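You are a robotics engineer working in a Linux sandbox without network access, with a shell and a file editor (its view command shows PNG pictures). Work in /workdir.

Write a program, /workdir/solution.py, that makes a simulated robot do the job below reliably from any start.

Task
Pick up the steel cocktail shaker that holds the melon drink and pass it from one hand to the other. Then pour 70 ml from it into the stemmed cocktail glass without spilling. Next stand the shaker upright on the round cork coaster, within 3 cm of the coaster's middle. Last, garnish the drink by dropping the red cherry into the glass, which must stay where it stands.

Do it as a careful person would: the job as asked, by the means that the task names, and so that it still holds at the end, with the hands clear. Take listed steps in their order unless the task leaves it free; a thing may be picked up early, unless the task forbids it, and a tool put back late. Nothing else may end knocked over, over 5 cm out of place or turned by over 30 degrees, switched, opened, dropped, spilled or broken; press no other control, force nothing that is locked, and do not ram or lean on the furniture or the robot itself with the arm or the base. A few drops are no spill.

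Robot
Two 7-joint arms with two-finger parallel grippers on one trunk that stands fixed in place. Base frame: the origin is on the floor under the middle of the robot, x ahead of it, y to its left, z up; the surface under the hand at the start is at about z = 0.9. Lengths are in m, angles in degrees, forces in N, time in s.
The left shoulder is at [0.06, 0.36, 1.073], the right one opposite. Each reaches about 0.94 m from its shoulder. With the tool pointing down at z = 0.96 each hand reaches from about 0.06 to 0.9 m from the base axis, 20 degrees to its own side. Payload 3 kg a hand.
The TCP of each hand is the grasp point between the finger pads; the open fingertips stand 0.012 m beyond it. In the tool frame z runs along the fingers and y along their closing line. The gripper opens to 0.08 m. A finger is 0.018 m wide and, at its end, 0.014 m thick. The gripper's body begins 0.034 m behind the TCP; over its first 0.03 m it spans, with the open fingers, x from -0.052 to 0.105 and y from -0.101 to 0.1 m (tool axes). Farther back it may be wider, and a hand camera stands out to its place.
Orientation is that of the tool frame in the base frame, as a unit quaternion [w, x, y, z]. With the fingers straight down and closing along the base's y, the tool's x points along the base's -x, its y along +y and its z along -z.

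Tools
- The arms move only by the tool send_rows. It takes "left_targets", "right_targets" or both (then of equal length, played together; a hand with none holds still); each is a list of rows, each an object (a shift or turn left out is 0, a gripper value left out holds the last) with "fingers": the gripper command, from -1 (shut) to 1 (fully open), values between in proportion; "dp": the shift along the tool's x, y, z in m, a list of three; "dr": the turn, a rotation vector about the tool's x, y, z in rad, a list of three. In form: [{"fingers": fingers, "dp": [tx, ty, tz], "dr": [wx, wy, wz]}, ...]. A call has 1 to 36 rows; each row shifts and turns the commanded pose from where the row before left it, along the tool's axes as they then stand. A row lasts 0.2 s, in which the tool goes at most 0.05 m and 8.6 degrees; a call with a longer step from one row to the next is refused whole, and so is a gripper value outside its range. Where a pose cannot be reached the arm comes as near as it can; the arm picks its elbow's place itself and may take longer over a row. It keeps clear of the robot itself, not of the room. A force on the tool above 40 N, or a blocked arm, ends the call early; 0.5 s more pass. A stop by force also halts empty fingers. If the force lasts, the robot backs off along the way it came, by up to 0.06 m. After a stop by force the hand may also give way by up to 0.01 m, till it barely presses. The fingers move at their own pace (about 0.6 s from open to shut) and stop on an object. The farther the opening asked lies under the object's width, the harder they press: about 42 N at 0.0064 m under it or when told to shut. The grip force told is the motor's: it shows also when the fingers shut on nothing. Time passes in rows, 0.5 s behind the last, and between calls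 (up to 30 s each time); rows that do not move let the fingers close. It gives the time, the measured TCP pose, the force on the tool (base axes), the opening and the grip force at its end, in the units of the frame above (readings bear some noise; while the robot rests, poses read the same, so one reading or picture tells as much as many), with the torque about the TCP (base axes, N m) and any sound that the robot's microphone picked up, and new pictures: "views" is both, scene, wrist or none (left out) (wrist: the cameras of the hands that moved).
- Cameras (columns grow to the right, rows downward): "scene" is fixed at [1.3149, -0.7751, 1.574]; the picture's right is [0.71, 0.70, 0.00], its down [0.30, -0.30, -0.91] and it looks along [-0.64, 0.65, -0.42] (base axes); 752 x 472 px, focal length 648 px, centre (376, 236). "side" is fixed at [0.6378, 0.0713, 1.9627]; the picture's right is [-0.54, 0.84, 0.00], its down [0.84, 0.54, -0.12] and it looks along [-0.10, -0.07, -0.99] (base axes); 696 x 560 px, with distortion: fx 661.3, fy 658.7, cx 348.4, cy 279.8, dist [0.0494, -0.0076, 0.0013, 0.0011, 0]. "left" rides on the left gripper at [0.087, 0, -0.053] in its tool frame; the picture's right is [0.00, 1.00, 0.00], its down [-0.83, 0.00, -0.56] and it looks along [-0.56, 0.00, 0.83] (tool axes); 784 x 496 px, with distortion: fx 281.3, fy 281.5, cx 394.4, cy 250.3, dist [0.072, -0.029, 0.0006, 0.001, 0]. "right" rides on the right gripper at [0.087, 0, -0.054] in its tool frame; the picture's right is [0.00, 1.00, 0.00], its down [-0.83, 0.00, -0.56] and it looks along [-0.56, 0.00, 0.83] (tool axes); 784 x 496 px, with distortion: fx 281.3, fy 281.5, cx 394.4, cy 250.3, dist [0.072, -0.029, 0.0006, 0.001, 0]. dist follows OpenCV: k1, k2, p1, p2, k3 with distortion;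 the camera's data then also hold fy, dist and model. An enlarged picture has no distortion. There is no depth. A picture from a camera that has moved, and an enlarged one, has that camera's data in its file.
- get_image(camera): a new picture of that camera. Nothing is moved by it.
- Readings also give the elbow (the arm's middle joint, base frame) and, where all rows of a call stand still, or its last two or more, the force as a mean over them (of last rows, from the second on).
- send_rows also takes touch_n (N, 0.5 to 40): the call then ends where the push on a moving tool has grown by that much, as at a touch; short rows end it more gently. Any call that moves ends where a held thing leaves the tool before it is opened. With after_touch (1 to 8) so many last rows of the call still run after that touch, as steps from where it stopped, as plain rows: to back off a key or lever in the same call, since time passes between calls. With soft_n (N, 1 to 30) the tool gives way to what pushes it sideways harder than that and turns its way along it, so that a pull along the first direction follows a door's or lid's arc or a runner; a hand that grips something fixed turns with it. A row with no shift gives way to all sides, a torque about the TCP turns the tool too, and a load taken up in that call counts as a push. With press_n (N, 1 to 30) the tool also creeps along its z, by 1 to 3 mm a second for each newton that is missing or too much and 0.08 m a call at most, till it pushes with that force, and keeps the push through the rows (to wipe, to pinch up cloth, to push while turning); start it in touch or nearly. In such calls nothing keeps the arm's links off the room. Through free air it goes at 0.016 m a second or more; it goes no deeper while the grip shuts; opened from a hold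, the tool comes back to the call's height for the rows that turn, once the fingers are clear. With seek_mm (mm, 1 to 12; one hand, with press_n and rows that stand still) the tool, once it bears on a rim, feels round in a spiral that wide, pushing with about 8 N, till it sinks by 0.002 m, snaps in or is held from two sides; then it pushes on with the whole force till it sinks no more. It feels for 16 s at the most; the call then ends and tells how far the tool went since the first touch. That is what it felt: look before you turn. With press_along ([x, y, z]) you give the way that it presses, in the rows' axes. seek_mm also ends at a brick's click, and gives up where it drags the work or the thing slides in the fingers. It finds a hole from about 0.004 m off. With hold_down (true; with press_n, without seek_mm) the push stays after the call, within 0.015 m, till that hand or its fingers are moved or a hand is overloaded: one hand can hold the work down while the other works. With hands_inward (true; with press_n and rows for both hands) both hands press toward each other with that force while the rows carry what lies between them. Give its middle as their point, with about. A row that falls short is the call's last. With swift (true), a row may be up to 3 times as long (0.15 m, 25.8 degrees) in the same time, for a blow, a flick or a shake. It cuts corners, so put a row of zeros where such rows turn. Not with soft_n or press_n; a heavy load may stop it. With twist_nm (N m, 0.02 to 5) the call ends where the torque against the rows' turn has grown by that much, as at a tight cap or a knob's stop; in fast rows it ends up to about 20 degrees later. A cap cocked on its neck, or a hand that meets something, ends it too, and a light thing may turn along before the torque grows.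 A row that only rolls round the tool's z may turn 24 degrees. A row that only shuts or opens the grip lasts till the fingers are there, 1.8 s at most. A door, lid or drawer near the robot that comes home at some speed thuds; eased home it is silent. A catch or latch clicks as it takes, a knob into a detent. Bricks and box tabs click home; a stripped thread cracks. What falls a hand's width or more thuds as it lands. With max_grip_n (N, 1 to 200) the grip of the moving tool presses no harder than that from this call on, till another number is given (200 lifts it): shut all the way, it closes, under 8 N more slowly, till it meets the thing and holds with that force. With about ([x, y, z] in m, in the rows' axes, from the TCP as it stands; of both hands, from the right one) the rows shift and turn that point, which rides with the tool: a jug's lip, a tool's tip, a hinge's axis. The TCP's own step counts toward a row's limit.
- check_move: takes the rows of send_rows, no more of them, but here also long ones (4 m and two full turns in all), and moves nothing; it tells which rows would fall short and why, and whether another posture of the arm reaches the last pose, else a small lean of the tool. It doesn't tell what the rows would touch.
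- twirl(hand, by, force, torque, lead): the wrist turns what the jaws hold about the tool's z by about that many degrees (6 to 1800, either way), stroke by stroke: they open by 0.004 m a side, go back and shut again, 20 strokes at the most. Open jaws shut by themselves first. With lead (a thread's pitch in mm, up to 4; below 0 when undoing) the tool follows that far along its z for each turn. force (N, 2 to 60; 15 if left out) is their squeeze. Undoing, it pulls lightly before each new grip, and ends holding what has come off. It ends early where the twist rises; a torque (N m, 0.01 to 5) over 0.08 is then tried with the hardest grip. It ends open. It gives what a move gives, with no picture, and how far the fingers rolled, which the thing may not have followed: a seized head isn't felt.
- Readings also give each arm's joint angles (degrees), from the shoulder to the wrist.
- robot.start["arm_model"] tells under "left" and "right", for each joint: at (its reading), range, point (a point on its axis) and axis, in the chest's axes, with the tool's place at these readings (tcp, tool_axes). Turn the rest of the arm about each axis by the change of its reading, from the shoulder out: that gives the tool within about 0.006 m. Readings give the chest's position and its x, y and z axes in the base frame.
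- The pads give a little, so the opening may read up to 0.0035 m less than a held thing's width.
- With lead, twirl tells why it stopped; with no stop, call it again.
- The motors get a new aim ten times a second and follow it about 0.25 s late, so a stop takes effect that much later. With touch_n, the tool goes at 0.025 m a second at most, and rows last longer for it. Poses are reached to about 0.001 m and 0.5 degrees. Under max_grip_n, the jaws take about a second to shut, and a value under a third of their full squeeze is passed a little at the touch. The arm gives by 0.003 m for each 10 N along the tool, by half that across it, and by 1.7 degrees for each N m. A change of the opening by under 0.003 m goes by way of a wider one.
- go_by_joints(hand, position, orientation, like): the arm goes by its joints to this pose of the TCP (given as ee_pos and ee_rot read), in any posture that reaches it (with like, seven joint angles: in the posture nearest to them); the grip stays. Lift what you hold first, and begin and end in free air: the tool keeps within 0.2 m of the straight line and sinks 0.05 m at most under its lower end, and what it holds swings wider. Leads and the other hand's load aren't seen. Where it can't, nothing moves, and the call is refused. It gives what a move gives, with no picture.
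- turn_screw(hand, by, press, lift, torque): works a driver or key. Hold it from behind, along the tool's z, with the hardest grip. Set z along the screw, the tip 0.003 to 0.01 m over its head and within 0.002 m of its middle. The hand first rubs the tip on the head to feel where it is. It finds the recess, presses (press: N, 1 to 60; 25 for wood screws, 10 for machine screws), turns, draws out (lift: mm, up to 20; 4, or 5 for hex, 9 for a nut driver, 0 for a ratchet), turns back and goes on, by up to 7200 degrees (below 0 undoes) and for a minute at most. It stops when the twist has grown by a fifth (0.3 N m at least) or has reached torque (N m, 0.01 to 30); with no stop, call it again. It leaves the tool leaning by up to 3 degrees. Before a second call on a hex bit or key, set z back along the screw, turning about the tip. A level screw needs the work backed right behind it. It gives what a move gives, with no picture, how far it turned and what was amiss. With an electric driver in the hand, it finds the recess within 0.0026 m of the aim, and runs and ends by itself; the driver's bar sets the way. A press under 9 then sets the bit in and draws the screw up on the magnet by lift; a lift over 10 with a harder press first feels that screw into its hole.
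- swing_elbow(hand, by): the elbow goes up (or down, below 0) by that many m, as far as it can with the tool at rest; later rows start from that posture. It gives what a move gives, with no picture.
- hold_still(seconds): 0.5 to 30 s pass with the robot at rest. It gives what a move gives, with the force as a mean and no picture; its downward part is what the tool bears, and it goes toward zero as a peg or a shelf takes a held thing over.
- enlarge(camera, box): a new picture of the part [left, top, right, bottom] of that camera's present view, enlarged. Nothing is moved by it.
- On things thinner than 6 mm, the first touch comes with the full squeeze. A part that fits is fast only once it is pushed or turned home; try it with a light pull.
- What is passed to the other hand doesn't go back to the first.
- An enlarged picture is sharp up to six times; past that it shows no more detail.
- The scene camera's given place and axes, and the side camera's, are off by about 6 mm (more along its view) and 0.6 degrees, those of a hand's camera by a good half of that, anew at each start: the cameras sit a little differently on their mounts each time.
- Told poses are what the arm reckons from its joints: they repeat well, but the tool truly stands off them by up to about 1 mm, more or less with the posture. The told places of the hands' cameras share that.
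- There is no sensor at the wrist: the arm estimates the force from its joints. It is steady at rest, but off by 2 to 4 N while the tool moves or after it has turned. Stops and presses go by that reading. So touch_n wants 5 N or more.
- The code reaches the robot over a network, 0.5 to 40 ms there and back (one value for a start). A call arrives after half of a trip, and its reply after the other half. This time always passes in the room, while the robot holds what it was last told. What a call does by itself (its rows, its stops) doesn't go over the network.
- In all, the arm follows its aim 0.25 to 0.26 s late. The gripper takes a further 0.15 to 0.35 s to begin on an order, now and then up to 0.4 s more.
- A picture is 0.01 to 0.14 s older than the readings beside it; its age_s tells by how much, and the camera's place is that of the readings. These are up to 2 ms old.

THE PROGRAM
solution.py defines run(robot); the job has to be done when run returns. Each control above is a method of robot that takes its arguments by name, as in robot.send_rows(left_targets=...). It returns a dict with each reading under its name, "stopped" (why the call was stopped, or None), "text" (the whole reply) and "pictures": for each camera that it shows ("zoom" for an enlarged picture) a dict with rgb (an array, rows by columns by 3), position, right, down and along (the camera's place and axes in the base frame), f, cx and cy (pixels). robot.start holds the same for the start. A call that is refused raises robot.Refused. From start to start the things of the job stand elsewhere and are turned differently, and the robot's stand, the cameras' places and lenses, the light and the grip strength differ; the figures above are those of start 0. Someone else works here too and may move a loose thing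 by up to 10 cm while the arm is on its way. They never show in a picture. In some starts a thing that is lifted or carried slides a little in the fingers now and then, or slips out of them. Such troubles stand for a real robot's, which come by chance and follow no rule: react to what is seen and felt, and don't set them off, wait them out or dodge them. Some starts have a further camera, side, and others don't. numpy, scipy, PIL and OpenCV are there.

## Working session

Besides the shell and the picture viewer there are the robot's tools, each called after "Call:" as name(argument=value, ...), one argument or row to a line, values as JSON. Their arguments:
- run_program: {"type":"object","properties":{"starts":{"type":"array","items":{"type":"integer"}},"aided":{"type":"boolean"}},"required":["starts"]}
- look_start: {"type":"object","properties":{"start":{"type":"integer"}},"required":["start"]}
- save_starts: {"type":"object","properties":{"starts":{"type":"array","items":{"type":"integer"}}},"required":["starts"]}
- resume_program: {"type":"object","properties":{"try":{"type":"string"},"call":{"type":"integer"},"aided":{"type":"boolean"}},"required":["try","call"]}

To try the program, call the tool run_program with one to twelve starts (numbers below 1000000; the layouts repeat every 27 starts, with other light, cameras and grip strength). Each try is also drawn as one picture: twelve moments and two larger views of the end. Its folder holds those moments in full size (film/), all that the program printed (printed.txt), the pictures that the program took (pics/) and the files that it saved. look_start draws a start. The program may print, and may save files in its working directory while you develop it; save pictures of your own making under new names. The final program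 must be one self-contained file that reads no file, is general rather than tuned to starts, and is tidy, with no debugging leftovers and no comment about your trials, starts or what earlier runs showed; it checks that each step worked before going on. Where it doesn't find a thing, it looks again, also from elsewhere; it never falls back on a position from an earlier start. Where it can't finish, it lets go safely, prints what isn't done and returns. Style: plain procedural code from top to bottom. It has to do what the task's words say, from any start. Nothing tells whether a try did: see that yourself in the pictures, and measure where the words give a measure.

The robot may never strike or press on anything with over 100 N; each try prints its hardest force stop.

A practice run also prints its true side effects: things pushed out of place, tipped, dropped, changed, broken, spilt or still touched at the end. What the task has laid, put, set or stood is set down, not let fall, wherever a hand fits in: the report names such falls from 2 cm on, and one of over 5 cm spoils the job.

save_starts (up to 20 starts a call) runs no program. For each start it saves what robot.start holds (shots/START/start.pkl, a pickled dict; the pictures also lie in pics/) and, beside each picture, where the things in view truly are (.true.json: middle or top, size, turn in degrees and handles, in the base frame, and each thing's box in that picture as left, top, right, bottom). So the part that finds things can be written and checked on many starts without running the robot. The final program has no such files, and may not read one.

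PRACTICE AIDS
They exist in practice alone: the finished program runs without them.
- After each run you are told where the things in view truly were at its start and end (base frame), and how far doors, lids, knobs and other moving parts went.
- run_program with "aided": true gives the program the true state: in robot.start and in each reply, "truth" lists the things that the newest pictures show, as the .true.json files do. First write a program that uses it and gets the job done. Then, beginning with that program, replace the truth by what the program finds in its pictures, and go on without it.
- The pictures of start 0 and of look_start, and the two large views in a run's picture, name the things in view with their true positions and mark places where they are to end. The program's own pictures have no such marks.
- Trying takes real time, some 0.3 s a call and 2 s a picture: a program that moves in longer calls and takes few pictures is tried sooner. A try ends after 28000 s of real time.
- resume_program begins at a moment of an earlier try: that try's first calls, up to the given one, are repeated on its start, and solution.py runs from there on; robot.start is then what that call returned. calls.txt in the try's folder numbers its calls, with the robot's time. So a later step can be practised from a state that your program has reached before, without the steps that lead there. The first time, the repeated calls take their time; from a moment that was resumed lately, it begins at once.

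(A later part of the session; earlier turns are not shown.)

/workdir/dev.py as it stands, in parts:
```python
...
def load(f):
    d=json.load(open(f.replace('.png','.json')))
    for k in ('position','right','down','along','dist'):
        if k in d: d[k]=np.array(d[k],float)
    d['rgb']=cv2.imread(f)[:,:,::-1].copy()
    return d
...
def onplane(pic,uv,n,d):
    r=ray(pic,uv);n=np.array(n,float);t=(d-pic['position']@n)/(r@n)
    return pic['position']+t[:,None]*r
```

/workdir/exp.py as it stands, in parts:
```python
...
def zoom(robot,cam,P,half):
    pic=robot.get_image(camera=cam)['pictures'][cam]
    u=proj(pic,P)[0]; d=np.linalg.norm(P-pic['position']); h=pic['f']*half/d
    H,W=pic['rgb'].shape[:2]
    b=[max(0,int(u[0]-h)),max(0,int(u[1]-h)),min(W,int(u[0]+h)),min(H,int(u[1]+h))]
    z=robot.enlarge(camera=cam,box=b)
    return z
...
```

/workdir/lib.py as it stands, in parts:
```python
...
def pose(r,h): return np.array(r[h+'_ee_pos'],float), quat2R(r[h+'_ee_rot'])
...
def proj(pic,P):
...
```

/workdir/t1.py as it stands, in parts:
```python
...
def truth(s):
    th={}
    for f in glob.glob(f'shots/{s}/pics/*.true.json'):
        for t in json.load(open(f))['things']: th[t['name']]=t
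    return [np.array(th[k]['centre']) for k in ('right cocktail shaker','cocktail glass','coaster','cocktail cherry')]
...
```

Call:
resume_program(
  try="runs/005_start0",
  call=47,
  aided=true,
)

```text
start 0: the program ran to its end; ended at 134 s after 33 calls; force stops 0; side effects: cocktail glass tipped; spilled 76 ml or g; cocktail glass was pushed out of place; shaker right is still touched; something was spilt; picture: runs/007_start0/film.png
truly, at the start (base frame, m): right cocktail shaker middle [0.682, 0.238, 0.979], turned -90.0 degrees; cocktail glass middle [0.772, 0.073, 0.97], turned -81.0 degrees; coaster middle [0.638, -0.175, 0.903], turned 19.0 degrees; cocktail cherry middle [0.55, 0.15, 0.91], turned -37.0 degrees; right cocktail shaker strainer middle [0.697, 0.201, 1.105], turned to 102.0 degrees (shut 0.0, open 104.0); right cocktail shaker lid middle [0.703, 0.282, 1.099], turned to 102.1 degrees (shut 0.0, open 104.0)
truly, at the end (base frame, m): right cocktail shaker middle [0.696, -0.175, 1.037], turned 165.0 degrees; cocktail glass middle [0.769, 0.027, 0.944], turned -92.0 degrees; coaster middle [0.638, -0.175, 0.903], turned 19.0 degrees; cocktail cherry middle [0.55, 0.15, 0.91], turned -37.0 degrees; right cocktail shaker lid middle [0.705, -0.196, 1.151], turned to 47.7 degrees (shut 0.0, open 104.0); right cocktail shaker strainer middle [0.649, -0.204, 1.158], turned to 103.9 degrees (shut 0.0, open 104.0); lime wedge middle [0.761, -0.3, 0.909], turned -90.0 degrees; fifth lane button middle [0.959, -0.296, 0.9], slid to -0.0 (shut 0.0, open 0.003); fourth lane button middle [0.926, -0.004, 0.9], slid to -0.0 (shut 0.0, open 0.003); third lane button middle [0.92, 0.289, 0.9], slid to -0.0 (shut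 0.0, open 0.003)
truly, parts that move: right cocktail shaker strainer turns from 0 (shut) to 104 (open) degrees: 102 at the start, 102 to 103.9 on the way, 103.9 at the end; right cocktail shaker lid turns from 0 (shut) to 104 (open) degrees: 102.1 at the start, 47.7 to 102.1 on the way, 47.7 at the end; fourth lane button slides from 0 (shut) to 3 (open) mm: -0 at the start, -0 to -0 on the way, -0 at the end; third lane button slides from 0 (shut) to 3 (open) mm: -0 at the start, -0 to -0 on the way, -0 at the end; fifth lane button slides from 0 (shut) to 3 (open) mm: -0 at the start, -0 to -0 on the way, -0 at the end
8, 0.38] w 0.0359 41.8
    text: ["right joints allow a turn about the tool's z of: [70.0, -330.0]"]
103.9
    TRUE {'name': 'right cocktail shaker', 'centre': [0.82, -0.018, 1.098], 'yaw': -152.0, 'tilt': 81, 'foot_top_z': [1.029, 1.167]}
TH 85 t 104.9 stop None
    left [0.6378, 0.1354, 1.0968] q [14.3, -1.0, 7.2, 129.2, 7.8, 17.0, -10.2] F [1.7, -0.4, -1.1] T [0.32, -0.11, -0.13] w 0.08 0.0
    right [0.7761, 0.0051, 1.1216] q [23.4, 27.3, 5.8, 91.9, 29.8, 13.3, 58.5] F [2.1, 0.2, -3.0] T [-0.31, 0.33, 0.35] w 0.0359 42.0
    text: ["right joints allow a turn about the tool's z of: [70.0, -330.0]"]
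111.4
    TRUE {'name': 'right cocktail shaker', 'centre': [0.819, -0.018, 1.099], 'yaw': -151.0, 'tilt': 82, 'foot_top_z': [1.031, 1.167]}
TH 86 t 112.2 stop None
    left [0.6379, 0.1355, 1.0968] q [14.3, -1.0, 7.2, 129.3, 7.9, 17.0, -10.2] F [2.1, -0.3, -1.3] T [0.24, -0.11, -0.11] w 0.08 0.1
    right [0.7753, 0.0055, 1.1218] q [24.2, 27.2, 4.9, 92.2, 28.8, 12.7, 59.0] F [1.8, 0.3, -3.7] T [-0.26, 0.22, 0.32] w 0.0359 41.8
    text: ["right joints allow a turn about the tool's z of: [70.0, -330.0]"]
118.7
    TRUE {'name': 'right cocktail shaker', 'centre': [0.819, -0.017, 1.099], 'yaw': -150.0, 'tilt': 84, 'foot_top_z': [1.033, 1.166]}
TH 87 t 119.5 stop None
    left [0.6379, 0.1355, 1.0968] q [14.3, -1.0, 7.2, 129.3, 7.8, 17.0, -10.2] F [1.2, -0.9, -1.6] T [0.28, -0.16, -0.07] w 0.08 0.0
    right [0.7746, 0.0071, 1.1226] q [25.3, 27.1, 3.9, 92.4, 27.6, 12.2, 59.7] F [2.4, 0.6, -3.2] T [-0.29, 0.34, 0.32] w 0.0359 42.2
    text: ["right joints allow a turn about the tool's z of: [70.0, -330.0]"]
126.0
    TRUE {'name': 'right cocktail shaker', 'centre': [0.819, -0.016, 1.101], 'yaw': -149.0, 'tilt': 85, 'foot_top_z': [1.036, 1.166]}
 t 131.4 stop None
    left [0.6377, 0.1355, 1.0969] q [14.3, -1.0, 7.2, 129.3, 7.9, 17.0, -10.2] F [0.2, -0.2, -1.3] T [0.12, -0.15, -0.13] w 0.08 0.1
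    right [0.787, -0.0112, 1.1787] q [-8.9, 36.4, 35.0, 81.5, 87.4, 50.1, 61.8] F [3.1, -2.7, -3.4] T [-0.51, 0.3, 0.58] w 0.0359 42.0
    text: ["right joints allow a turn about the tool's z of: [50.0, -270.0]"]
 t 133.8 stop None
    left [0.6378, 0.1356, 1.0968] q [14.3, -1.0, 7.2, 129.3, 7.8, 17.0, -10.2] F [0.1, 0.5, -0.8] T [0.11, -0.18, -0.12] w 0.08 0.0
    right [0.6866, -0.2099, 1.0785] q [-31.7, 21.4, 31.2, 115.0, 91.0, 73.4, 45.1] F [3.0, -1.6, -2.9] T [-0.56, 0.22, 0.64] w 0.0359 42.7
    text: ["right joints allow a turn about the tool's z of: [70.0, -250.0]"]
```

```bash
cd /workdir; python3 - <<'E'
import cv2,glob,numpy as np
fs=sorted(glob.glob('runs/007_start0/pics/*zoom.png'));print(len(fs),fs[0],fs[-1])
lab='80 82+1 82+3 82+7 82+15 83 84 85 86 87 up end'.split()
ims=[cv2.resize(cv2.imread(f)[::-1,::-1][:, 120:664],(380,347),interpolation=cv2.INTER_AREA) for f in fs[-12:]]
for i,im in enumerate(ims): cv2.putText(im,lab[i],(5,340),0,0.7,(0,0,255),2)
cv2.imwrite('tmp/m.png',np.vstack([np.hstack(ims[i:i+4]) for i in range(0,12,4)]))
E
```

```text
13 runs/007_start0/pics/060_zoom.png runs/007_start0/pics/102_zoom.png
```

View /workdir/tmp/m.png

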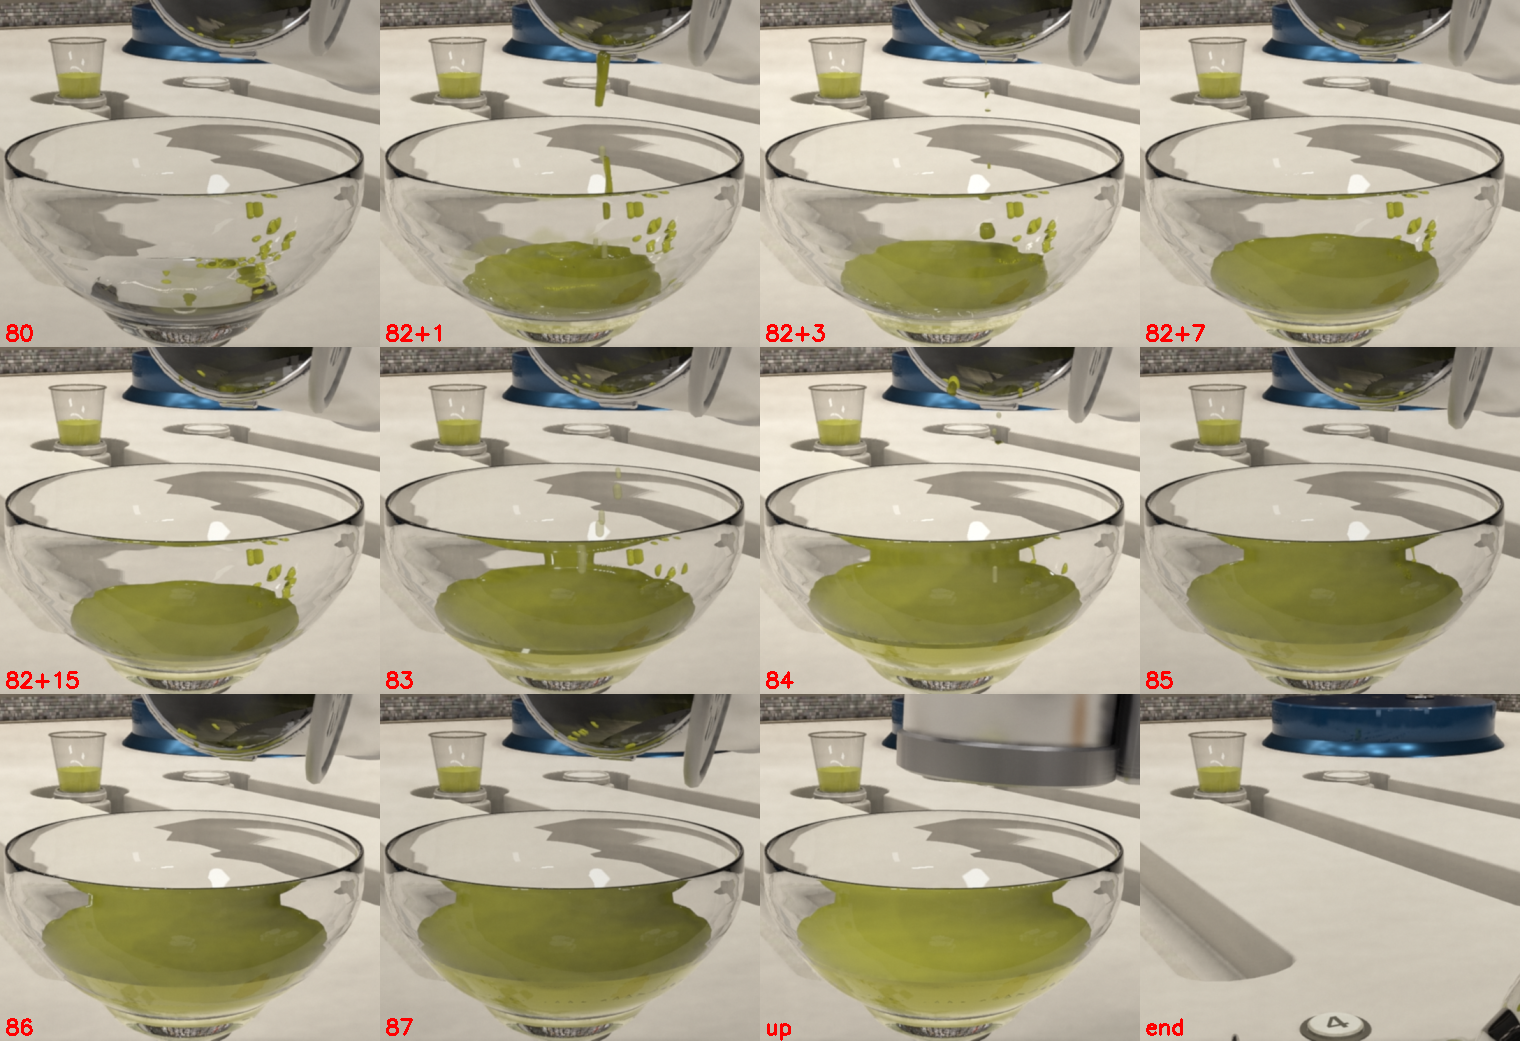

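```bash
cd /workdir; python3 - <<'E'
import pickle,numpy as np,cv2
for s in (0,1,2,3,4,5,10,20):
    d=pickle.load(open(f'shots/{s}/start.pkl','rb'))
    from lib import *
    for h in ('left','right'):
        p=d['pictures'][h];t,R=pose(d,h)
        print(s,h,p['rgb'].shape,p['f'],p['cx'],p['cy'],p.get('dist'),np.round(R.T@(p['position']-t),4),np.round(R.T@p['along'],3),np.round(R.T@p['right'],3))
ims=[]
for s in (1,3,8,13,14,20):
    d=pickle.load(open(f'shots/{s}/start.pkl','rb'))
    ims.append(np.hstack([cv2.resize(d['pictures'][h]['rgb'][:,:,::-1],(490,310),interpolation=cv2.INTER_AREA) for h in ('left','right')]))
cv2.imwrite('tmp/m.png',np.vstack([np.hstack(ims[i:i+2]) for i in (0,2,4)]))
E
```

```text
0 left (496, 784, 3) 281.3 394.4 250.3 [ 0.072  -0.029   0.0006  0.001   0.    ] [ 0.0872 -0.0007 -0.0532] [-0.563  0.001  0.826] [0.001 1.    0.   ]
0 right (496, 784, 3) 281.3 394.4 250.3 [ 0.072  -0.029   0.0006  0.001   0.    ] [ 0.0875 -0.0003 -0.0539] [-0.563 -0.     0.826] [-0.  1. -0.]
1 left (496, 784, 3) 281.3 394.4 250.3 [ 0.072  -0.029   0.0006  0.001   0.    ] [ 0.0863 -0.0002 -0.053 ] [-0.561 -0.     0.828] [-0.001  1.    -0.001]
1 right (496, 784, 3) 281.3 394.4 250.3 [ 0.072  -0.029   0.0006  0.001   0.    ] [ 0.0864 -0.0007 -0.0538] [-0.56  -0.001  0.829] [-0.001  1.     0.001]
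2 left (496, 784, 3) 281.3 394.4 250.3 [ 0.072  -0.029   0.0006  0.001   0.    ] [ 0.0859  0.0001 -0.0532] [-0.563 -0.     0.827] [0.    1.    0.001]
2 right (496, 784, 3) 281.3 394.4 250.3 [ 0.072  -0.029   0.0006  0.001   0.    ] [ 0.0861 -0.0003 -0.0535] [-0.563 -0.001  0.826] [-0.     1.     0.001]
3 left (496, 784, 3) 281.3 394.4 250.3 [ 0.072  -0.029   0.0006  0.001   0.    ] [ 0.0875 -0.0001 -0.053 ] [-0.561 -0.001  0.827] [-0.001  1.    -0.   ]
3 right (496, 784, 3) 281.3 394.4 250.3 [ 0.072  -0.029   0.0006  0.001   0.    ] [ 0.0877  0.0006 -0.0536] [-0.562 -0.001  0.827] [-0.002  1.     0.   ]
4 left (496, 784, 3) 281.3 394.4 250.3 [ 0.072  -0.029   0.0006  0.001   0.    ] [ 0.086   0.     -0.0532] [-0.561  0.001  0.828] [0.002 1.    0.001]
4 right (496, 784, 3) 281.3 394.4 250.3 [ 0.072  -0.029   0.0006  0.001   0.    ] [ 0.0863 -0.0007 -0.0536] [-0.561  0.001  0.828] [0.002 1.    0.   ]
5 left (496, 784, 3) 281.3 394.4 250.3 [ 0.072  -0.029   0.0006  0.001   0.    ] [ 0.0882 -0.0005 -0.0521] [-0.562  0.     0.828] [-0.001  1.    -0.001]
5 right (496, 784, 3) 281.3 394.4 250.3 [ 0.072  -0.029   0.0006  0.001   0.    ] [ 0.0875 -0.0002 -0.0537] [-0.561  0.001  0.828] [-0.001  1.    -0.001]
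10 left (496, 784, 3) 281.3 394.4 250.3 [ 0.072  -0.029   0.0006  0.001   0.    ] [ 0.0861  0.0007 -0.0529] [-0.563  0.     0.827] [0.001 1.    0.   ]
10 right (496, 784, 3) 281.3 394.4 250.3 [ 0.072  -0.029   0.0006  0.001   0.    ] [ 0.0855  0.     -0.0538] [-0.563  0.002  0.826] [ 0.001  1.    -0.001]
20 left (496, 784, 3) 281.3 394.4 250.3 [ 0.072  -0.029   0.0006  0.001   0.    ] [ 0.0875  0.     -0.0532] [-0.563  0.001  0.827] [ 0.001  1.    -0.001]
20 right (496, 784, 3) 281.3 394.4 250.3 [ 0.072  -0.029   0.0006  0.001   0.    ] [ 0.0874  0.0005 -0.0538] [-0.562  0.001  0.827] [0.002 1.    0.   ]
```

View /workdir/tmp/m.png

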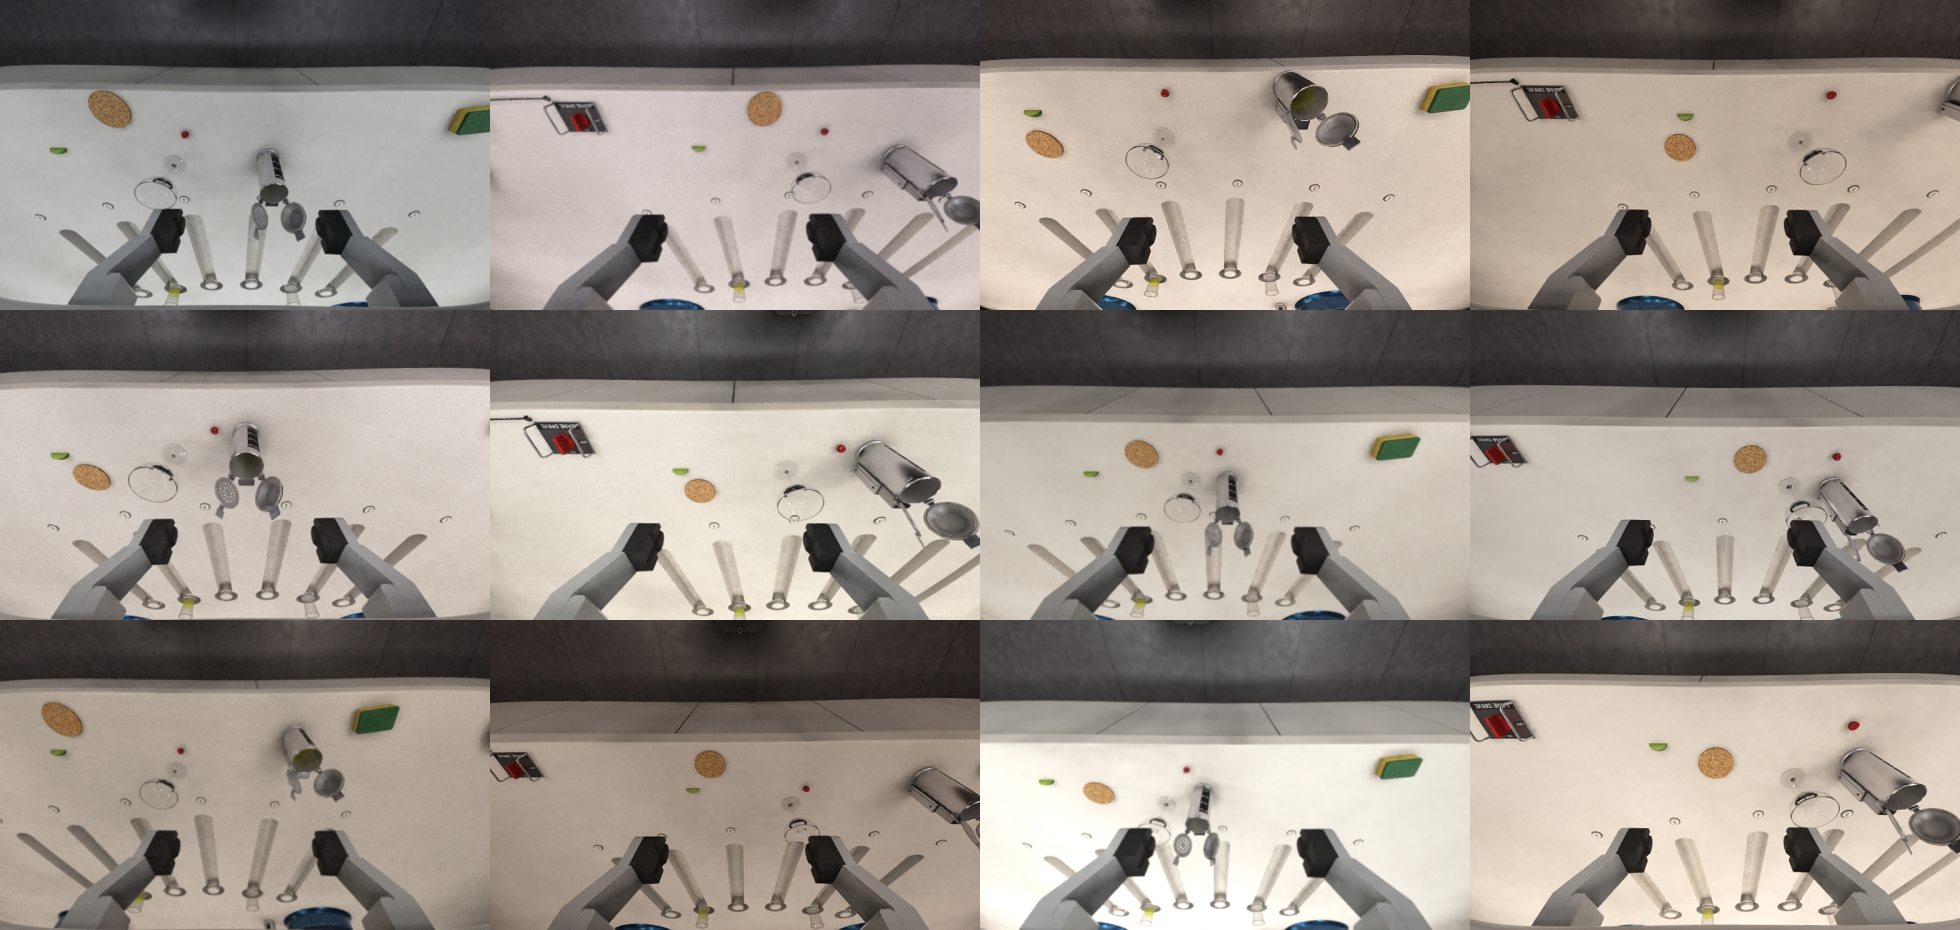

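```bash
cd /workdir; cat > t3.py <<'E'
from dev import *
out=[];ims=[]
for s in range(27):
    d=pickle.load(open(f'shots/{s}/start.pkl','rb'))
    for h in ('left','right'):
        p=d['pictures'][h];t,R=pose(d,h);g=cv2.GaussianBlur(p['rgb'].mean(2).astype(np.float32),(0,0),1)
        white=np.percentile(g[300:420,200:600],75);row=[]
        for sg in (-1,1):
            u=proj(p,t+R@[0,sg*0.047,0.002])[0].astype(int)
            m=(g<0.25*white).astype(np.uint8);w=np.zeros_like(m);w[u[1]-60:u[1]+60,u[0]-55:u[0]+55]=1
            m=cv2.morphologyEx(m*w,cv2.MORPH_OPEN,np.ones((9,9),np.uint8))
            n,lab,st,c=cv2.connectedComponentsWithStats(m);k=1+np.argmax(st[1:,4])
            P=(onplane(p,c[k],R[:,0],R[:,0]@t+0.004)[0]-t)@R
            row+=[*c[k],st[k,4],*P[1:]*1000]
            if s<4 and sg<0:
                im=p['rgb'][:,:,::-1].copy();cs,_=cv2.findContours((lab==k).astype(np.uint8),0,1);cv2.drawContours(im,cs,-1,(0,255,0),1)
                ims.append(cv2.resize(im[300:440,200:330],None,fx=2,fy=2))
        out.append(row)
out=np.array(out);np.set_printoptions(precision=1,suppress=True,linewidth=150)
print(out[:10]);print(out.mean(0),out.std(0),sep='\n')
print('mid',((out[:,0]+out[:,5])/2).std(),'sep',(out[:,5]-out[:,0]).std(),'dv',(out[:,6]-out[:,1]).std())
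cv2.imwrite('tmp/m.png',np.vstack([np.hstack(ims[:4]),np.hstack(ims[4:])]))
E
python3 t3.py
```

```text
[[ 260.5  362.1 2985.   -44.4    4.   538.8  362.2 3104.    46.6    4.2]
 [ 270.   368.4 2690.   -40.4    1.2  537.   369.5 2956.    45.3    1. ]
 [ 269.6  368.2 2664.   -40.     1.7  532.4  370.  2808.    43.2    1.1]
 [ 253.8  380.2 3216.   -43.9   -2.8  536.2  379.3 3253.    42.6   -2.4]
 [ 256.4  378.9 3077.   -42.    -2.5  533.4  380.9 3048.    42.2   -3. ]
 [ 272.2  378.  2559.   -37.9   -2.6  535.9  378.4 2789.    42.9   -2.5]
 [ 252.   384.1 3207.   -43.9   -2.8  527.5  383.2 3086.    40.6   -2.5]
 [ 261.8  370.2 2892.   -42.2    1.2  530.5  371.2 2974.    43.9    0.9]
 [ 239.4  381.3 3880.   -46.8   -3.   539.2  381.3 3715.    44.    -2.8]
 [ 262.7  368.1 2762.   -42.4    1.1  528.6  367.5 2843.    42.2    1.5]]
[ 256.6  372.5 3050.5  -43.3    0.   532.   372.9 3076.3   43.2   -0. ]
[  8.    8.1 362.8   2.3   2.9   8.    8.1 359.3   2.1   2.9]
mid 5.24094004035056 sep 11.971102965389791 dv 0.9757207674405637
```

View /workdir/tmp/m.png

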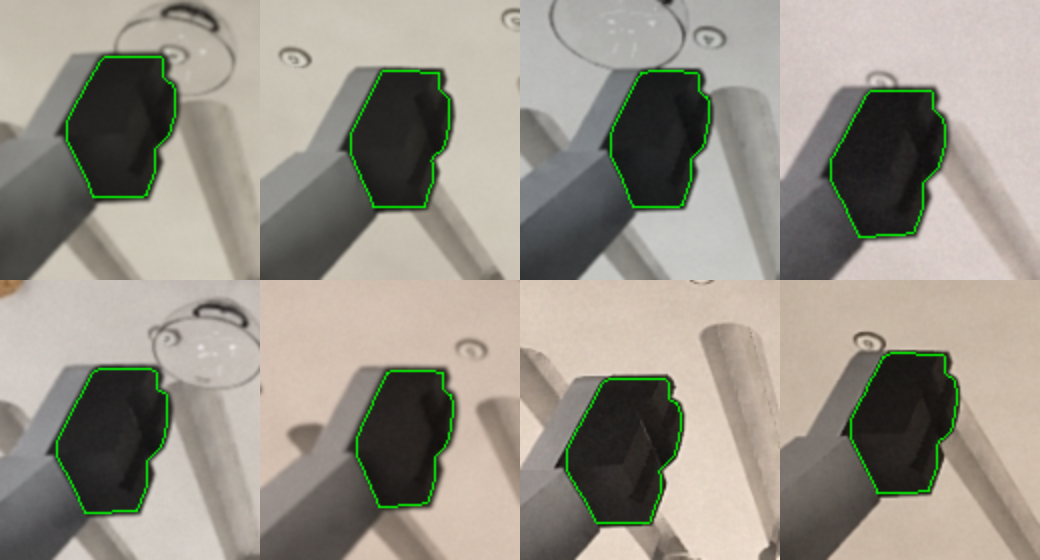

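```bash
cd /workdir; mkdir -p src; cat > src/a_base.py <<'E'
"""Serve a melon cocktail.

The left hand lifts the shaker by its barrel and passes it to the right hand, which takes it by
the block on its back. The right hand pours in small steps while the left hand's camera meters
the drink in the glass, then stands the shaker on the coaster. Last, the cherry is dropped in.

A pose is a pair (position, rotation matrix). Lengths are in m and angles in degrees.
"""
import cv2
import numpy as np
from scipy.spatial.transform import Rotation

UP = np.array([0.0, 0.0, 1.0])
HANDS = ("left", "right")
TABLE = 0.9
WORK_AREA = ((0.40, 1.00), (-0.62, 0.75))

# The shaker's frame: origin under the barrel's middle, z up its axis, x toward the block.
BARREL_R, RIM_R, SHAKER_H = 0.0335, 0.0345, 0.158
BLOCKS = ((0.033, 0.066, 0.018, 0.0, 0.097), (0.034, 0.062, 0.0175, 0.100, 0.147))
FLAPS = ((50, 0.0355), (-50, 0.031))
GLASS_R, GLASS_TOP = 0.0495, TABLE + 0.14
COASTER_R, COASTER_TOP = 0.05, TABLE + 0.006
CHERRY_R, CHERRY_Z = 0.011, TABLE + 0.010

CAMERA_AT = np.array([0.087, 0.0, -0.0534])


# ---------------------------------------------------------------- geometry

def unit(v):
    return v / np.linalg.norm(v, axis=-1, keepdims=True)


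def turn(axis, degrees):
    return Rotation.from_rotvec(np.radians(degrees) * np.asarray(axis, float)).as_matrix()


def heading(degrees):
    return np.array([np.cos(np.radians(degrees)), np.sin(np.radians(degrees)), 0.0])


def bearing(v):
    return np.degrees(np.arctan2(v[1], v[0]))


def at_height(p, z):
    return np.array([p[0], p[1], z])


def apart(a, b):
    """Horizontal distance."""
    return float(np.hypot(a[0] - b[0], a[1] - b[1]))


def chain(a, b):
    return a[0] + a[1] @ b[0], a[1] @ b[1]


def inverse(a):
    return -a[1].T @ a[0], a[1].T


def shifted(pose, up=0.0, back=0.0):
    """The pose raised, and drawn back along its own z."""
    return pose[0] + up * UP - back * pose[1][:, 2], pose[1]


def rotation_vector(R):
    v = np.array([R[2, 1] - R[1, 2], R[0, 2] - R[2, 0], R[1, 0] - R[0, 1]]) / 2
    sine, cosine = np.linalg.norm(v), (np.trace(R) - 1) / 2
    if cosine < -0.9:
        return Rotation.from_matrix(R).as_rotvec()
    return v if sine < 1e-9 else v / sine * np.arctan2(sine, cosine)


def gap(a, b):
    """Distance and angle between two poses."""
    return np.linalg.norm(a[0] - b[0]), np.degrees(np.linalg.norm(rotation_vector(a[1].T @ b[1])))


def tilt_of(R):
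    return np.degrees(np.arccos(np.clip(R[2, 2], -1, 1)))


def tool_axes(azimuth, pitch, camera_on_top=True):
    """The fingers point to the azimuth, pitch degrees below level, and close on a level line."""
    p = np.radians(pitch)
    z = heading(azimuth) * np.cos(p) - UP * np.sin(p)
    x = (heading(azimuth) * np.sin(p) + UP * np.cos(p)) * (1 if camera_on_top else -1)
    return np.c_[x, np.cross(z, x), z]


def between(start, poses, step, degrees):
    """Poses at small steps along the straight lines from start through the given poses."""
    out = []
    for end in poses:
        distance, angle = gap(start, end)
        n = max(1, int(np.ceil(max(distance / step, angle / degrees))))
        spin = rotation_vector(start[1].T @ end[1])
        for k in np.arange(1, n + 1) / n:
            out.append((start[0] + k * (end[0] - start[0]), start[1] @ turn(spin, np.degrees(k))))
        start = end
    return out


E
cat > src/b_vision.py <<'E'
# ---------------------------------------------------------------- pictures

def project(pic, points):
    """Pixels of points in the base frame; those far out of view land outside the picture."""
    axes = np.array([pic["right"], pic["down"], pic["along"]])
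    c = (points - pic["position"]) @ axes.T
    depth = np.maximum(c[..., 2], 1e-3)
    x, y = c[..., 0] / depth, c[..., 1] / depth
    if "dist" in pic:
        k1, k2, p1, p2, k3 = pic["dist"]
        r2 = np.minimum(x * x + y * y, 2.8)
        radial = 1 + r2 * (k1 + r2 * (k2 + r2 * k3))
        x, y = x * radial + p2 * r2 + 2 * x * (p1 * y + p2 * x) * (r2 < 2.8), \
            y * radial + p1 * r2 + 2 * y * (p1 * y + p2 * x) * (r2 < 2.8)
    return np.stack([pic["f"] * x + pic["cx"], pic.get("fy", pic["f"]) * y + pic["cy"]], axis=-1)


def sight_line(pic, pixel):
    xy = (np.asarray(pixel, float) - [pic["cx"], pic["cy"]]) / [pic["f"], pic.get("fy", pic["f"])]
    if "dist" in pic:
        xy = cv2.undistortPoints(xy.reshape(1, 1, 2), np.eye(3), np.asarray(pic["dist"], float)).ravel()
    return unit(xy[0] * pic["right"] + xy[1] * pic["down"] + pic["along"])


def on_level(pic, pixel, z):
    line = sight_line(pic, pixel)
    return pic["position"] + line * (z - pic["position"][2]) / min(line[2], -1e-6)


def in_picture(pic, pixels, border=2):
    size = np.array(pic["rgb"].shape[1::-1])
    return np.all((pixels > border) & (pixels < size - 1 - border), axis=-1)


def sample(image, pixels):
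    """Image values at an array of pixels (rows x columns x 2); zero outside."""
    maps = np.clip(pixels, -10, 5000).astype(np.float32)
    return np.concatenate([cv2.remap(image, maps[k:k + 30000], None, cv2.INTER_LINEAR)
                           for k in range(0, len(maps), 30000)])


def log_grey(pic):
    if "grey" not in pic:
        pic["grey"] = cv2.GaussianBlur(np.log(pic["rgb"].mean(axis=2, dtype=np.float32) + 30), (0, 0), 0.9)
    return pic["grey"]


def colours(pic):
    """The picture's colours relative to the white of the bar top."""
    if "colours" not in pic:
        rgb = cv2.GaussianBlur(pic["rgb"].astype(np.float32), (0, 0), 0.8)
        flat = rgb[::3, ::3].reshape(-1, 3)
        darkest = flat.min(axis=1)
        low, high = np.percentile(darkest, [75, 95])
        pic["colours"] = rgb / np.maximum(np.median(flat[(darkest >= low) & (darkest <= high)], axis=0), 1)
    return pic["colours"]


def edge_field(pic, blur):
    """The direction of nearby edges as (cos, sin) of the doubled angle, weak where there are none."""
    if ("edges", blur) not in pic:
        gy, gx = np.gradient(log_grey(pic))
        xx, yy, xy = (cv2.GaussianBlur(a, (0, 0), blur) for a in (gx * gx, gy * gy, gx * gy))
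        pic["edges", blur] = np.dstack([yy - xx, -2 * xy]) / (xx + yy + 0.015 ** 2)[..., None]
    return pic["edges", blur]


def pad_offset(pic, tool):
    """How far a hand's camera sits from its told place (tool axes), judged by the open finger pads."""
    grey = colours(pic).mean(axis=2)
    lhs, rhs = np.zeros((3, 3)), np.zeros(3)
    for side in (-1, 1):
        pad = np.array([0.004, side * 0.0433, 0.0])
        u, v = project(pic, tool[0] + tool[1] @ pad).astype(int)
        dark = np.zeros(grey.shape, np.uint8)
        window = np.s_[v - 65:v + 65, u - 60:u + 60]
        dark[window] = grey[window] < 0.24
        dark = cv2.morphologyEx(dark, cv2.MORPH_OPEN, np.ones((13, 13), np.uint8))
        _, _, stats, middles = cv2.connectedComponentsWithStats(dark)
        fitting = [m for s, m in zip(stats[1:], middles[1:]) if 1800 < s[4] < 4600]
        if len(fitting) != 1:
            return None
        line = tool[1].T @ sight_line(pic, fitting[0])
        across = np.eye(3) - np.outer(line, line)
        lhs, rhs = lhs + across, rhs + across @ pad
    offset = np.linalg.solve(lhs, rhs) - CAMERA_AT
    return offset if np.linalg.norm(offset) < 0.016 else None


# ---------------------------------------------------------------- outlines and their fit to pictures

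def circle(middle, radius, n=48, u=(1, 0, 0), v=(0, 1, 0)):
    """An outline is an array of rows (point, tangent)."""
    a = np.linspace(0, 2 * np.pi, n, endpoint=False)[:, None]
    return np.hstack([np.asarray(middle) + radius * (np.cos(a) * u + np.sin(a) * v), np.cos(a) * v - np.sin(a) * u])


def segment(a, b):
    a, b = np.asarray(a, float), np.asarray(b, float)
    n = int(np.linalg.norm(b - a) / 0.005)
    return np.hstack([a + (np.arange(n)[:, None] + 0.5) / n * (b - a), np.tile(unit(b - a), (n, 1))])


def flap_axes(azimuth):
    """Middle, hinge direction and upward direction of the open lid or strainer."""
    out = heading(azimuth)
    rise = UP * np.cos(np.radians(13)) + out * np.sin(np.radians(13))
    return 0.042 * out + SHAKER_H * UP + 0.042 * rise, np.cross(UP, out), rise


def inside_shaker(p):
    inside = (np.hypot(p[..., 0], p[..., 1]) < BARREL_R - 0.001) & (abs(p[..., 2] - 0.079) < 0.077)
    for x0, x1, half, z0, z1 in BLOCKS:
        inside |= np.all((p > [x0, 0.001 - half, z0]) & (p < [x1 - 0.001, half - 0.001, z1 - 0.001]), axis=-1)
    for azimuth, radius in FLAPS:
        middle, along, rise = flap_axes(azimuth)
        d = p - middle
        inside |= (np.hypot(d @ along, d @ rise) < radius - 0.002) & (abs(d @ np.cross(along, rise)) < 0.003)
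    return inside


def shaker_outline(eye):
    """The shaker's edges that can be seen from a point, all in the shaker's frame."""
    parts = [circle([0, 0, SHAKER_H - 0.001], RIM_R), circle([0, 0, SHAKER_H], 0.032), circle([0, 0, 0.001], RIM_R)]
    spread = np.degrees(np.arccos(min(1.0, BARREL_R / np.hypot(eye[0], eye[1]))))
    for side in (-1, 1):
        flank = BARREL_R * heading(bearing(eye) + side * spread)
        parts.append(segment(flank + 0.01 * UP, flank + 0.15 * UP))
    for x0, x1, half, z0, z1 in BLOCKS:
        parts += [segment([x1, y, z0], [x1, y, z1]) for y in (-half, half)]
        for z in (z0, z1):
            parts += [segment([x1, -half, z], [x1, half, z])] + [segment([x0, y, z], [x1, y, z]) for y in (-half, half)]
    for azimuth, radius in FLAPS:
        middle, along, rise = flap_axes(azimuth)
        parts.append(circle(middle, radius, 36, along, rise))
    outline = np.vstack(parts)
    points = outline[:, None, :3]
    toward_eye = points + unit(eye - points) * np.arange(0.005, 0.2, 0.004)[:, None]
    return outline[~inside_shaker(toward_eye).any(axis=1)]


def glass_outline(eye):
    """The glass's rim, about the rim's middle."""
    return circle([0, 0, 0], GLASS_R, 120)


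def draw_outline(pic, outline, positions, rotations):
    """Pixels and unit tangents of an outline at many poses."""
    points = outline[:, :3] @ rotations.transpose(0, 2, 1) + positions[:, None]
    pixels = project(pic, points)
    ahead = project(pic, points + 1e-4 * outline[:, 3:] @ rotations.transpose(0, 2, 1)) - pixels
    return pixels, ahead / (np.linalg.norm(ahead, axis=-1, keepdims=True) + 1e-9)


def edge_support(pic, pixels, tangents, blur):
    """For each drawn outline, how well the picture's edges run along it (0 for clutter, 1 at best)."""
    field = sample(edge_field(pic, blur), pixels)
    tx, ty = tangents[..., 0], tangents[..., 1]
    return (field[..., 0] * (tx * tx - ty * ty) + field[..., 1] * 2 * tx * ty).mean(axis=-1)


def varied(pose, modes, amounts):
    """Poses near a pose. A mode is a shift and a rotation vector in the thing's own frame."""
    twists = amounts @ modes
    return pose[0] + twists[:, :3] @ pose[1].T, pose[1] @ Rotation.from_rotvec(twists[:, 3:]).as_matrix()


def shift_mode(direction, length):
    return np.r_[length * np.asarray(direction, float), 0, 0, 0]


def turn_mode(axis, degrees, pivot=(0, 0, 0)):
    spin = np.radians(degrees) * np.asarray(axis, float)
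    return np.r_[np.cross(pivot, spin), spin]


def fit_outline(pics, outline_from, pose, modes):
    """Fit a thing's pose to the pictures. The modes tell how far it is likely to be from the given pose.

    A shrinking random search finds the right edges and least squares then settles on them.
    Returns the pose and the share of the outline that lies on edges.
    """
    modes = np.array(modes)
    n = len(modes)

    def outlines(amounts):
        positions, rotations = varied(pose, modes, amounts[None])
        return [outline_from(rotations[0].T @ (pic["position"] - positions[0])) for pic in pics]

    rng = np.random.default_rng(0)
    best, spread = np.zeros(n), np.eye(n)
    for blur, count in ((6, 3000), (6, 1000), (4, 800), (4, 600), (2.5, 500), (2.5, 400), (1.5, 400)):
        trials = np.vstack([best, rng.multivariate_normal(best, spread, count)])
        score = -0.002 * (trials ** 2).sum(axis=1)
        for pic, outline in zip(pics, outlines(best)):
            score += edge_support(pic, *draw_outline(pic, outline[::2], *varied(pose, modes, trials)), blur) / len(pics)
        elite = trials[np.argsort(-score)[:count // 40]]
        best, spread = elite[0], np.cov(elite.T) + 0.03 * spread

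    for reach in (6, 5, 4, 3, 3, 3):
        offsets = np.arange(-reach, reach + 0.01, 0.25)
        nudged = varied(pose, modes, best + np.vstack([np.zeros(n), 1e-3 * np.eye(n)]))
        rows, misses, strengths = [], [], []
        for pic, outline in zip(pics, outlines(best)):
            pixels, tangents = draw_outline(pic, outline, *nudged)
            seen = in_picture(pic, pixels[0], reach + 2)
            if not seen.any():
                continue
            pixels, normals = pixels[:, seen], tangents[0, seen] @ [[0, 1], [-1, 0]]
            line = pixels[0][:, None] + offsets[:, None] * normals[:, None]
            slope = abs(sample(log_grey(pic), line + normals[:, None]) - sample(log_grey(pic), line - normals[:, None]))
            peak = np.argmax(slope * np.exp(-0.5 * (offsets / reach) ** 2), axis=1)
            strengths.append(slope[np.arange(len(peak)), peak] * (abs(offsets[peak]) < reach))
            misses.append(offsets[peak])
            rows.append(((pixels[1:] - pixels[0]) * normals).sum(axis=2).T / 1e-3)
        if not rows:
            return pose, 0.0
        rows, misses, strengths = np.vstack(rows), np.concatenate(misses), np.concatenate(strengths)
        step = np.zeros(n)
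        for _ in range(4):
            weights = 0.1 * strengths / (strengths + 0.05) / (1 + ((misses - rows @ step) / (reach / 2)) ** 2)
            step = np.linalg.solve(rows.T @ (weights[:, None] * rows) + np.eye(n), rows.T @ (weights * misses) - best)
        best = best + step

    positions, rotations = varied(pose, modes, best[None])
    support = []
    for pic, outline in zip(pics, outlines(best)):
        pixels, tangents = draw_outline(pic, outline, positions, rotations)
        seen = in_picture(pic, pixels[0])
        support.append(edge_support(pic, pixels[:, seen], tangents[:, seen], 1.5)[0] if seen.mean() > 0.3 else 0.0)
    return (positions[0], rotations[0]), float(np.mean(support))


# ---------------------------------------------------------------- searching the bar top

def table_grid(z, step=0.005):
    xs, ys = (np.arange(low, high, step) for low, high in WORK_AREA)
    return np.stack(np.meshgrid(xs, ys, [z], indexing="ij"), axis=-1)[:, :, 0]


def best_places(grid, score, count):
    """The highest peaks of a score over the grid."""
    peaks = np.argwhere(score >= cv2.dilate(score, np.ones((13, 13), np.uint8)))
    peaks = sorted(peaks, key=lambda k: -score[tuple(k)])[:count]
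    return [(grid[tuple(k)], float(score[tuple(k)])) for k in peaks]


def search_round_thing(pics, rings, flanks=None):
    """Likely places of an upright thing made of rings (radius, height) and perhaps a round wall."""
    grid = table_grid(TABLE)
    places = grid.reshape(-1, 3)
    outline = np.vstack([circle([0, 0, z], radius, n) for radius, z, n in rings])
    total = np.zeros(grid.shape[:2], np.float32)
    for pic in pics:
        points = places[:, None] + outline[:, :3]
        tangents = np.broadcast_to(outline[:, 3:], points.shape)
        if flanks:
            across = unit(np.cross(UP, places - pic["position"]))
            wall = np.stack([places + side * flanks[0] * across + z * UP
                             for side in (-1, 1) for z in np.linspace(0.02, flanks[1], 10)], axis=1)
            points = np.concatenate([points, wall], axis=1)
            tangents = np.concatenate([tangents, np.broadcast_to(UP, wall.shape)], axis=1)
        pixels = project(pic, points)
        ahead = project(pic, points + 1e-4 * tangents) - pixels
        ahead /= np.linalg.norm(ahead, axis=-1, keepdims=True) + 1e-9
        score = np.maximum(edge_support(pic, pixels, ahead, 1.5), 0).reshape(total.shape).astype(np.float32)
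        slack = 3 if pic["camera"] in HANDS else 7
        total += cv2.dilate(score, np.ones((slack, slack), np.uint8)) ** 2 + 0.3 * score ** 2 * (slack == 3)
    return best_places(grid, total, 3)


def search_shaker(pics):
    return search_round_thing(pics, [(RIM_R, SHAKER_H, 24)], (BARREL_R, 0.15))


def search_glass(pics):
    return search_round_thing(pics, [(GLASS_R, GLASS_TOP - TABLE, 36), (0.032, 0.002, 10)])


def find_coaster(pic):
    """The middle of the cork disc and the share of it that is seen, or None."""
    grid = table_grid(COASTER_TOP - 0.001, 0.002)
    c = cv2.GaussianBlur(colours(pic), (0, 0), 1.0)
    red, green, blue = c[..., 0], c[..., 1], c[..., 2]
    cork = (red > 0.3) & (blue < 0.72 * red) & (green < 0.9 * red) & (green > 0.5 * red) & (blue < green)
    cork = sample(cork.astype(np.float32), project(pic, grid))
    radius = np.hypot(*np.mgrid[-32:33, -32:33]) * 0.002
    disc = np.clip((COASTER_R - radius) / 0.002 + 0.5, 0, 1)
    kernel = (disc - 1.5 * (1 - disc) * (radius < 0.064)) / disc.sum()
    score = cv2.filter2D(cork, -1, kernel.astype(np.float32), borderType=cv2.BORDER_CONSTANT)
    share = float(score.max())
    if share < 0.45:
        return None
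    return at_height(grid[score > share - 0.02].mean(axis=0), COASTER_TOP), share


def red_patches(pic):
    """Middle, area and box of each patch of deep red."""
    c = colours(pic)
    red = (c[..., 0] > 0.12) & (np.maximum(c[..., 1], c[..., 2]) < 0.55 * c[..., 0]) & (c[..., 1] < c[..., 2] + 0.15 * c[..., 0])
    red = cv2.morphologyEx(red.astype(np.uint8), cv2.MORPH_CLOSE, np.ones((3, 3), np.uint8))
    hulls = [cv2.convexHull(contour) for contour in cv2.findContours(red, cv2.RETR_EXTERNAL, cv2.CHAIN_APPROX_NONE)[0]]
    moments = [cv2.moments(hull) for hull in hulls]
    return [(np.array([m["m10"], m["m01"]]) / m["m00"], m["m00"]) for m in moments if m["m00"] > 12]


def ball_area(pic, point):
    """The area in pixels that a cherry at this point would cover."""
    line = unit(point - pic["position"])
    u = unit(np.cross(line, pic["right"]))
    return cv2.contourArea(project(pic, circle(point, CHERRY_R, 16, u, np.cross(line, u))[:, :3]).astype(np.float32))


def find_cherry(pic):
    """A red ball of the right size with bare bar top around it, and how well it fits; or None."""
    found = []
    for middle, area in red_patches(pic):
        point = on_level(pic, middle, CHERRY_Z)
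        if not all(low < value < high for value, (low, high) in zip(point, WORK_AREA)):
            continue
        size = area / ball_area(pic, point)
        around = sample(colours(pic), project(pic, circle(at_height(point, TABLE), 0.028, 24)[None, :, :3]))[0]
        bare = np.mean(around.min(axis=1) > 0.55)
        if 0.4 < size < 1.5 and bare > 0.45:
            found.append((point, bare * min(size, 0.8) / 0.8))
    return max(found, key=lambda f: f[1]) if found else None


E
cat > dv.py <<'E'
import json,pickle,glob,time,sys
for f in ('a_base','b_vision'): exec(open(f'/workdir/src/{f}.py').read())
np.set_printoptions(precision=4,suppress=True,linewidth=170)
def truth(s):
    th={}
    for f in glob.glob(f'shots/{s}/pics/*.true.json'):
        for t in json.load(open(f))['things']: th[t['name']]=t
    o=[np.array(th[k]['centre']) for k in ('right cocktail shaker','cocktail glass','coaster','cocktail cherry')]
    o[0]=o[0]-[0.016,0,0.079];return o
def tpose(r,h):
    q=r[h+'_ee_rot'];return np.array(r[h+'_ee_pos'],float),Rotation.from_quat([*q[1:],q[0]]).as_matrix()
def load(f):
    d=json.load(open(f.replace('.png','.json')))
    for k in ('position','right','down','along','dist'):
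        if k in d: d[k]=np.array(d[k],float)
    d['rgb']=cv2.imread(f)[:,:,::-1].copy();return d
def start(s,cal=True):
    d=pickle.load(open(f'shots/{s}/start.pkl','rb'))
    for c,p in d['pictures'].items():
        p['camera']=c
        if c in HANDS and cal:
            t=tpose(d,c);o=pad_offset(p,t);p['off']=o
            if o is not None: p['position']=p['position']+t[1]@o
    return d
def overlay(pic,outline_from,pose,s=1,col=(0,255,0),im=None):
    if im is None: im=cv2.resize(pic['rgb'][:,:,::-1],None,fx=s,fy=s,interpolation=cv2.INTER_CUBIC)
    o=outline_from(pose[1].T@(pic['position']-pose[0]))
    for u in project(pic,o[:,:3]@pose[1].T+pose[0]):
        if abs(u).max()<3000: cv2.circle(im,tuple(np.round(((u+0.5)*s-0.5)*16).astype(int)),16,col,-1,cv2.LINE_AA,4)
    return im
E
cat > t4.py <<'E'
exec(open('dv.py').read())
for cal in (False,True):
    E={}
    for s in range(27):
        d=start(s,cal);S,G,C,Ch=truth(s)
        for c,p in d['pictures'].items():
            if cal and c in HANDS and p['off'] is None: print('no pads',s,c)
            k='wrist' if c in HANDS else c
            for n,f,T in (('coaster',find_coaster,C),('cherry',find_cherry,Ch)):
                r=f(p)
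                if r is None:
                    if cal and in_picture(p,project(p,T),10): print('miss',s,c,n)
                    continue
                e=(r[0]-T)[:2]*1000
                if np.linalg.norm(e)>(12 if k=='wrist' else 35):
                    if cal: print('far',s,c,n,e,r[1])
                    continue
                E.setdefault((k,n),[]).append([*e,r[1]])
    for k,v in E.items(): v=np.array(v);print(cal,k,len(v),v.mean(0),v.std(0))
E
python3 t4.py
```

```text
False ('scene', 'coaster') 27 [-0.6048 -2.4641  0.9047] [7.0509 9.1266 0.0973]
False ('scene', 'cherry') 21 [-1.6308 -0.6251  0.5866] [ 8.6181 12.5036  0.0999]
False ('wrist', 'coaster') 52 [-2.277   0.3429  0.9325] [2.9963 3.7036 0.0242]
False ('wrist', 'cherry') 52 [-1.0796 -0.4909  0.6781] [2.9972 3.5343 0.098 ]
False ('side', 'coaster') 27 [0.9679 0.0395 0.9466] [4.6973 5.6881 0.0109]
False ('side', 'cherry') 27 [ 0.7564 -0.4307  0.6887] [4.1999 5.2975 0.1202]
miss 2 scene cherry
miss 3 scene cherry
miss 5 scene cherry
miss 9 scene cherry
miss 19 scene cherry
far 19 left coaster [-9. 20.] 0.9046781063079834
miss 20 scene cherry
miss 20 left cherry
miss 24 right cherry
True ('scene', 'coaster') 27 [-0.6048 -2.4641  0.9047] [7.0509 9.1266 0.0973]
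True ('scene', 'cherry') 21 [-1.6308 -0.6251  0.5866] [ 8.6181 12.5036  0.0999]
True ('wrist', 'coaster') 53 [-2.4138  0.6483  0.9343] [2.428  2.8128 0.0225]
True ('wrist', 'cherry') 52 [-0.8814 -0.3248  0.6782] [2.2383 2.3362 0.0961]
True ('side', 'coaster') 27 [0.9679 0.0395 0.9466] [4.6973 5.6881 0.0109]
True ('side', 'cherry') 27 [ 0.7564 -0.4307  0.6887] [4.1999 5.2975 0.1202]
```

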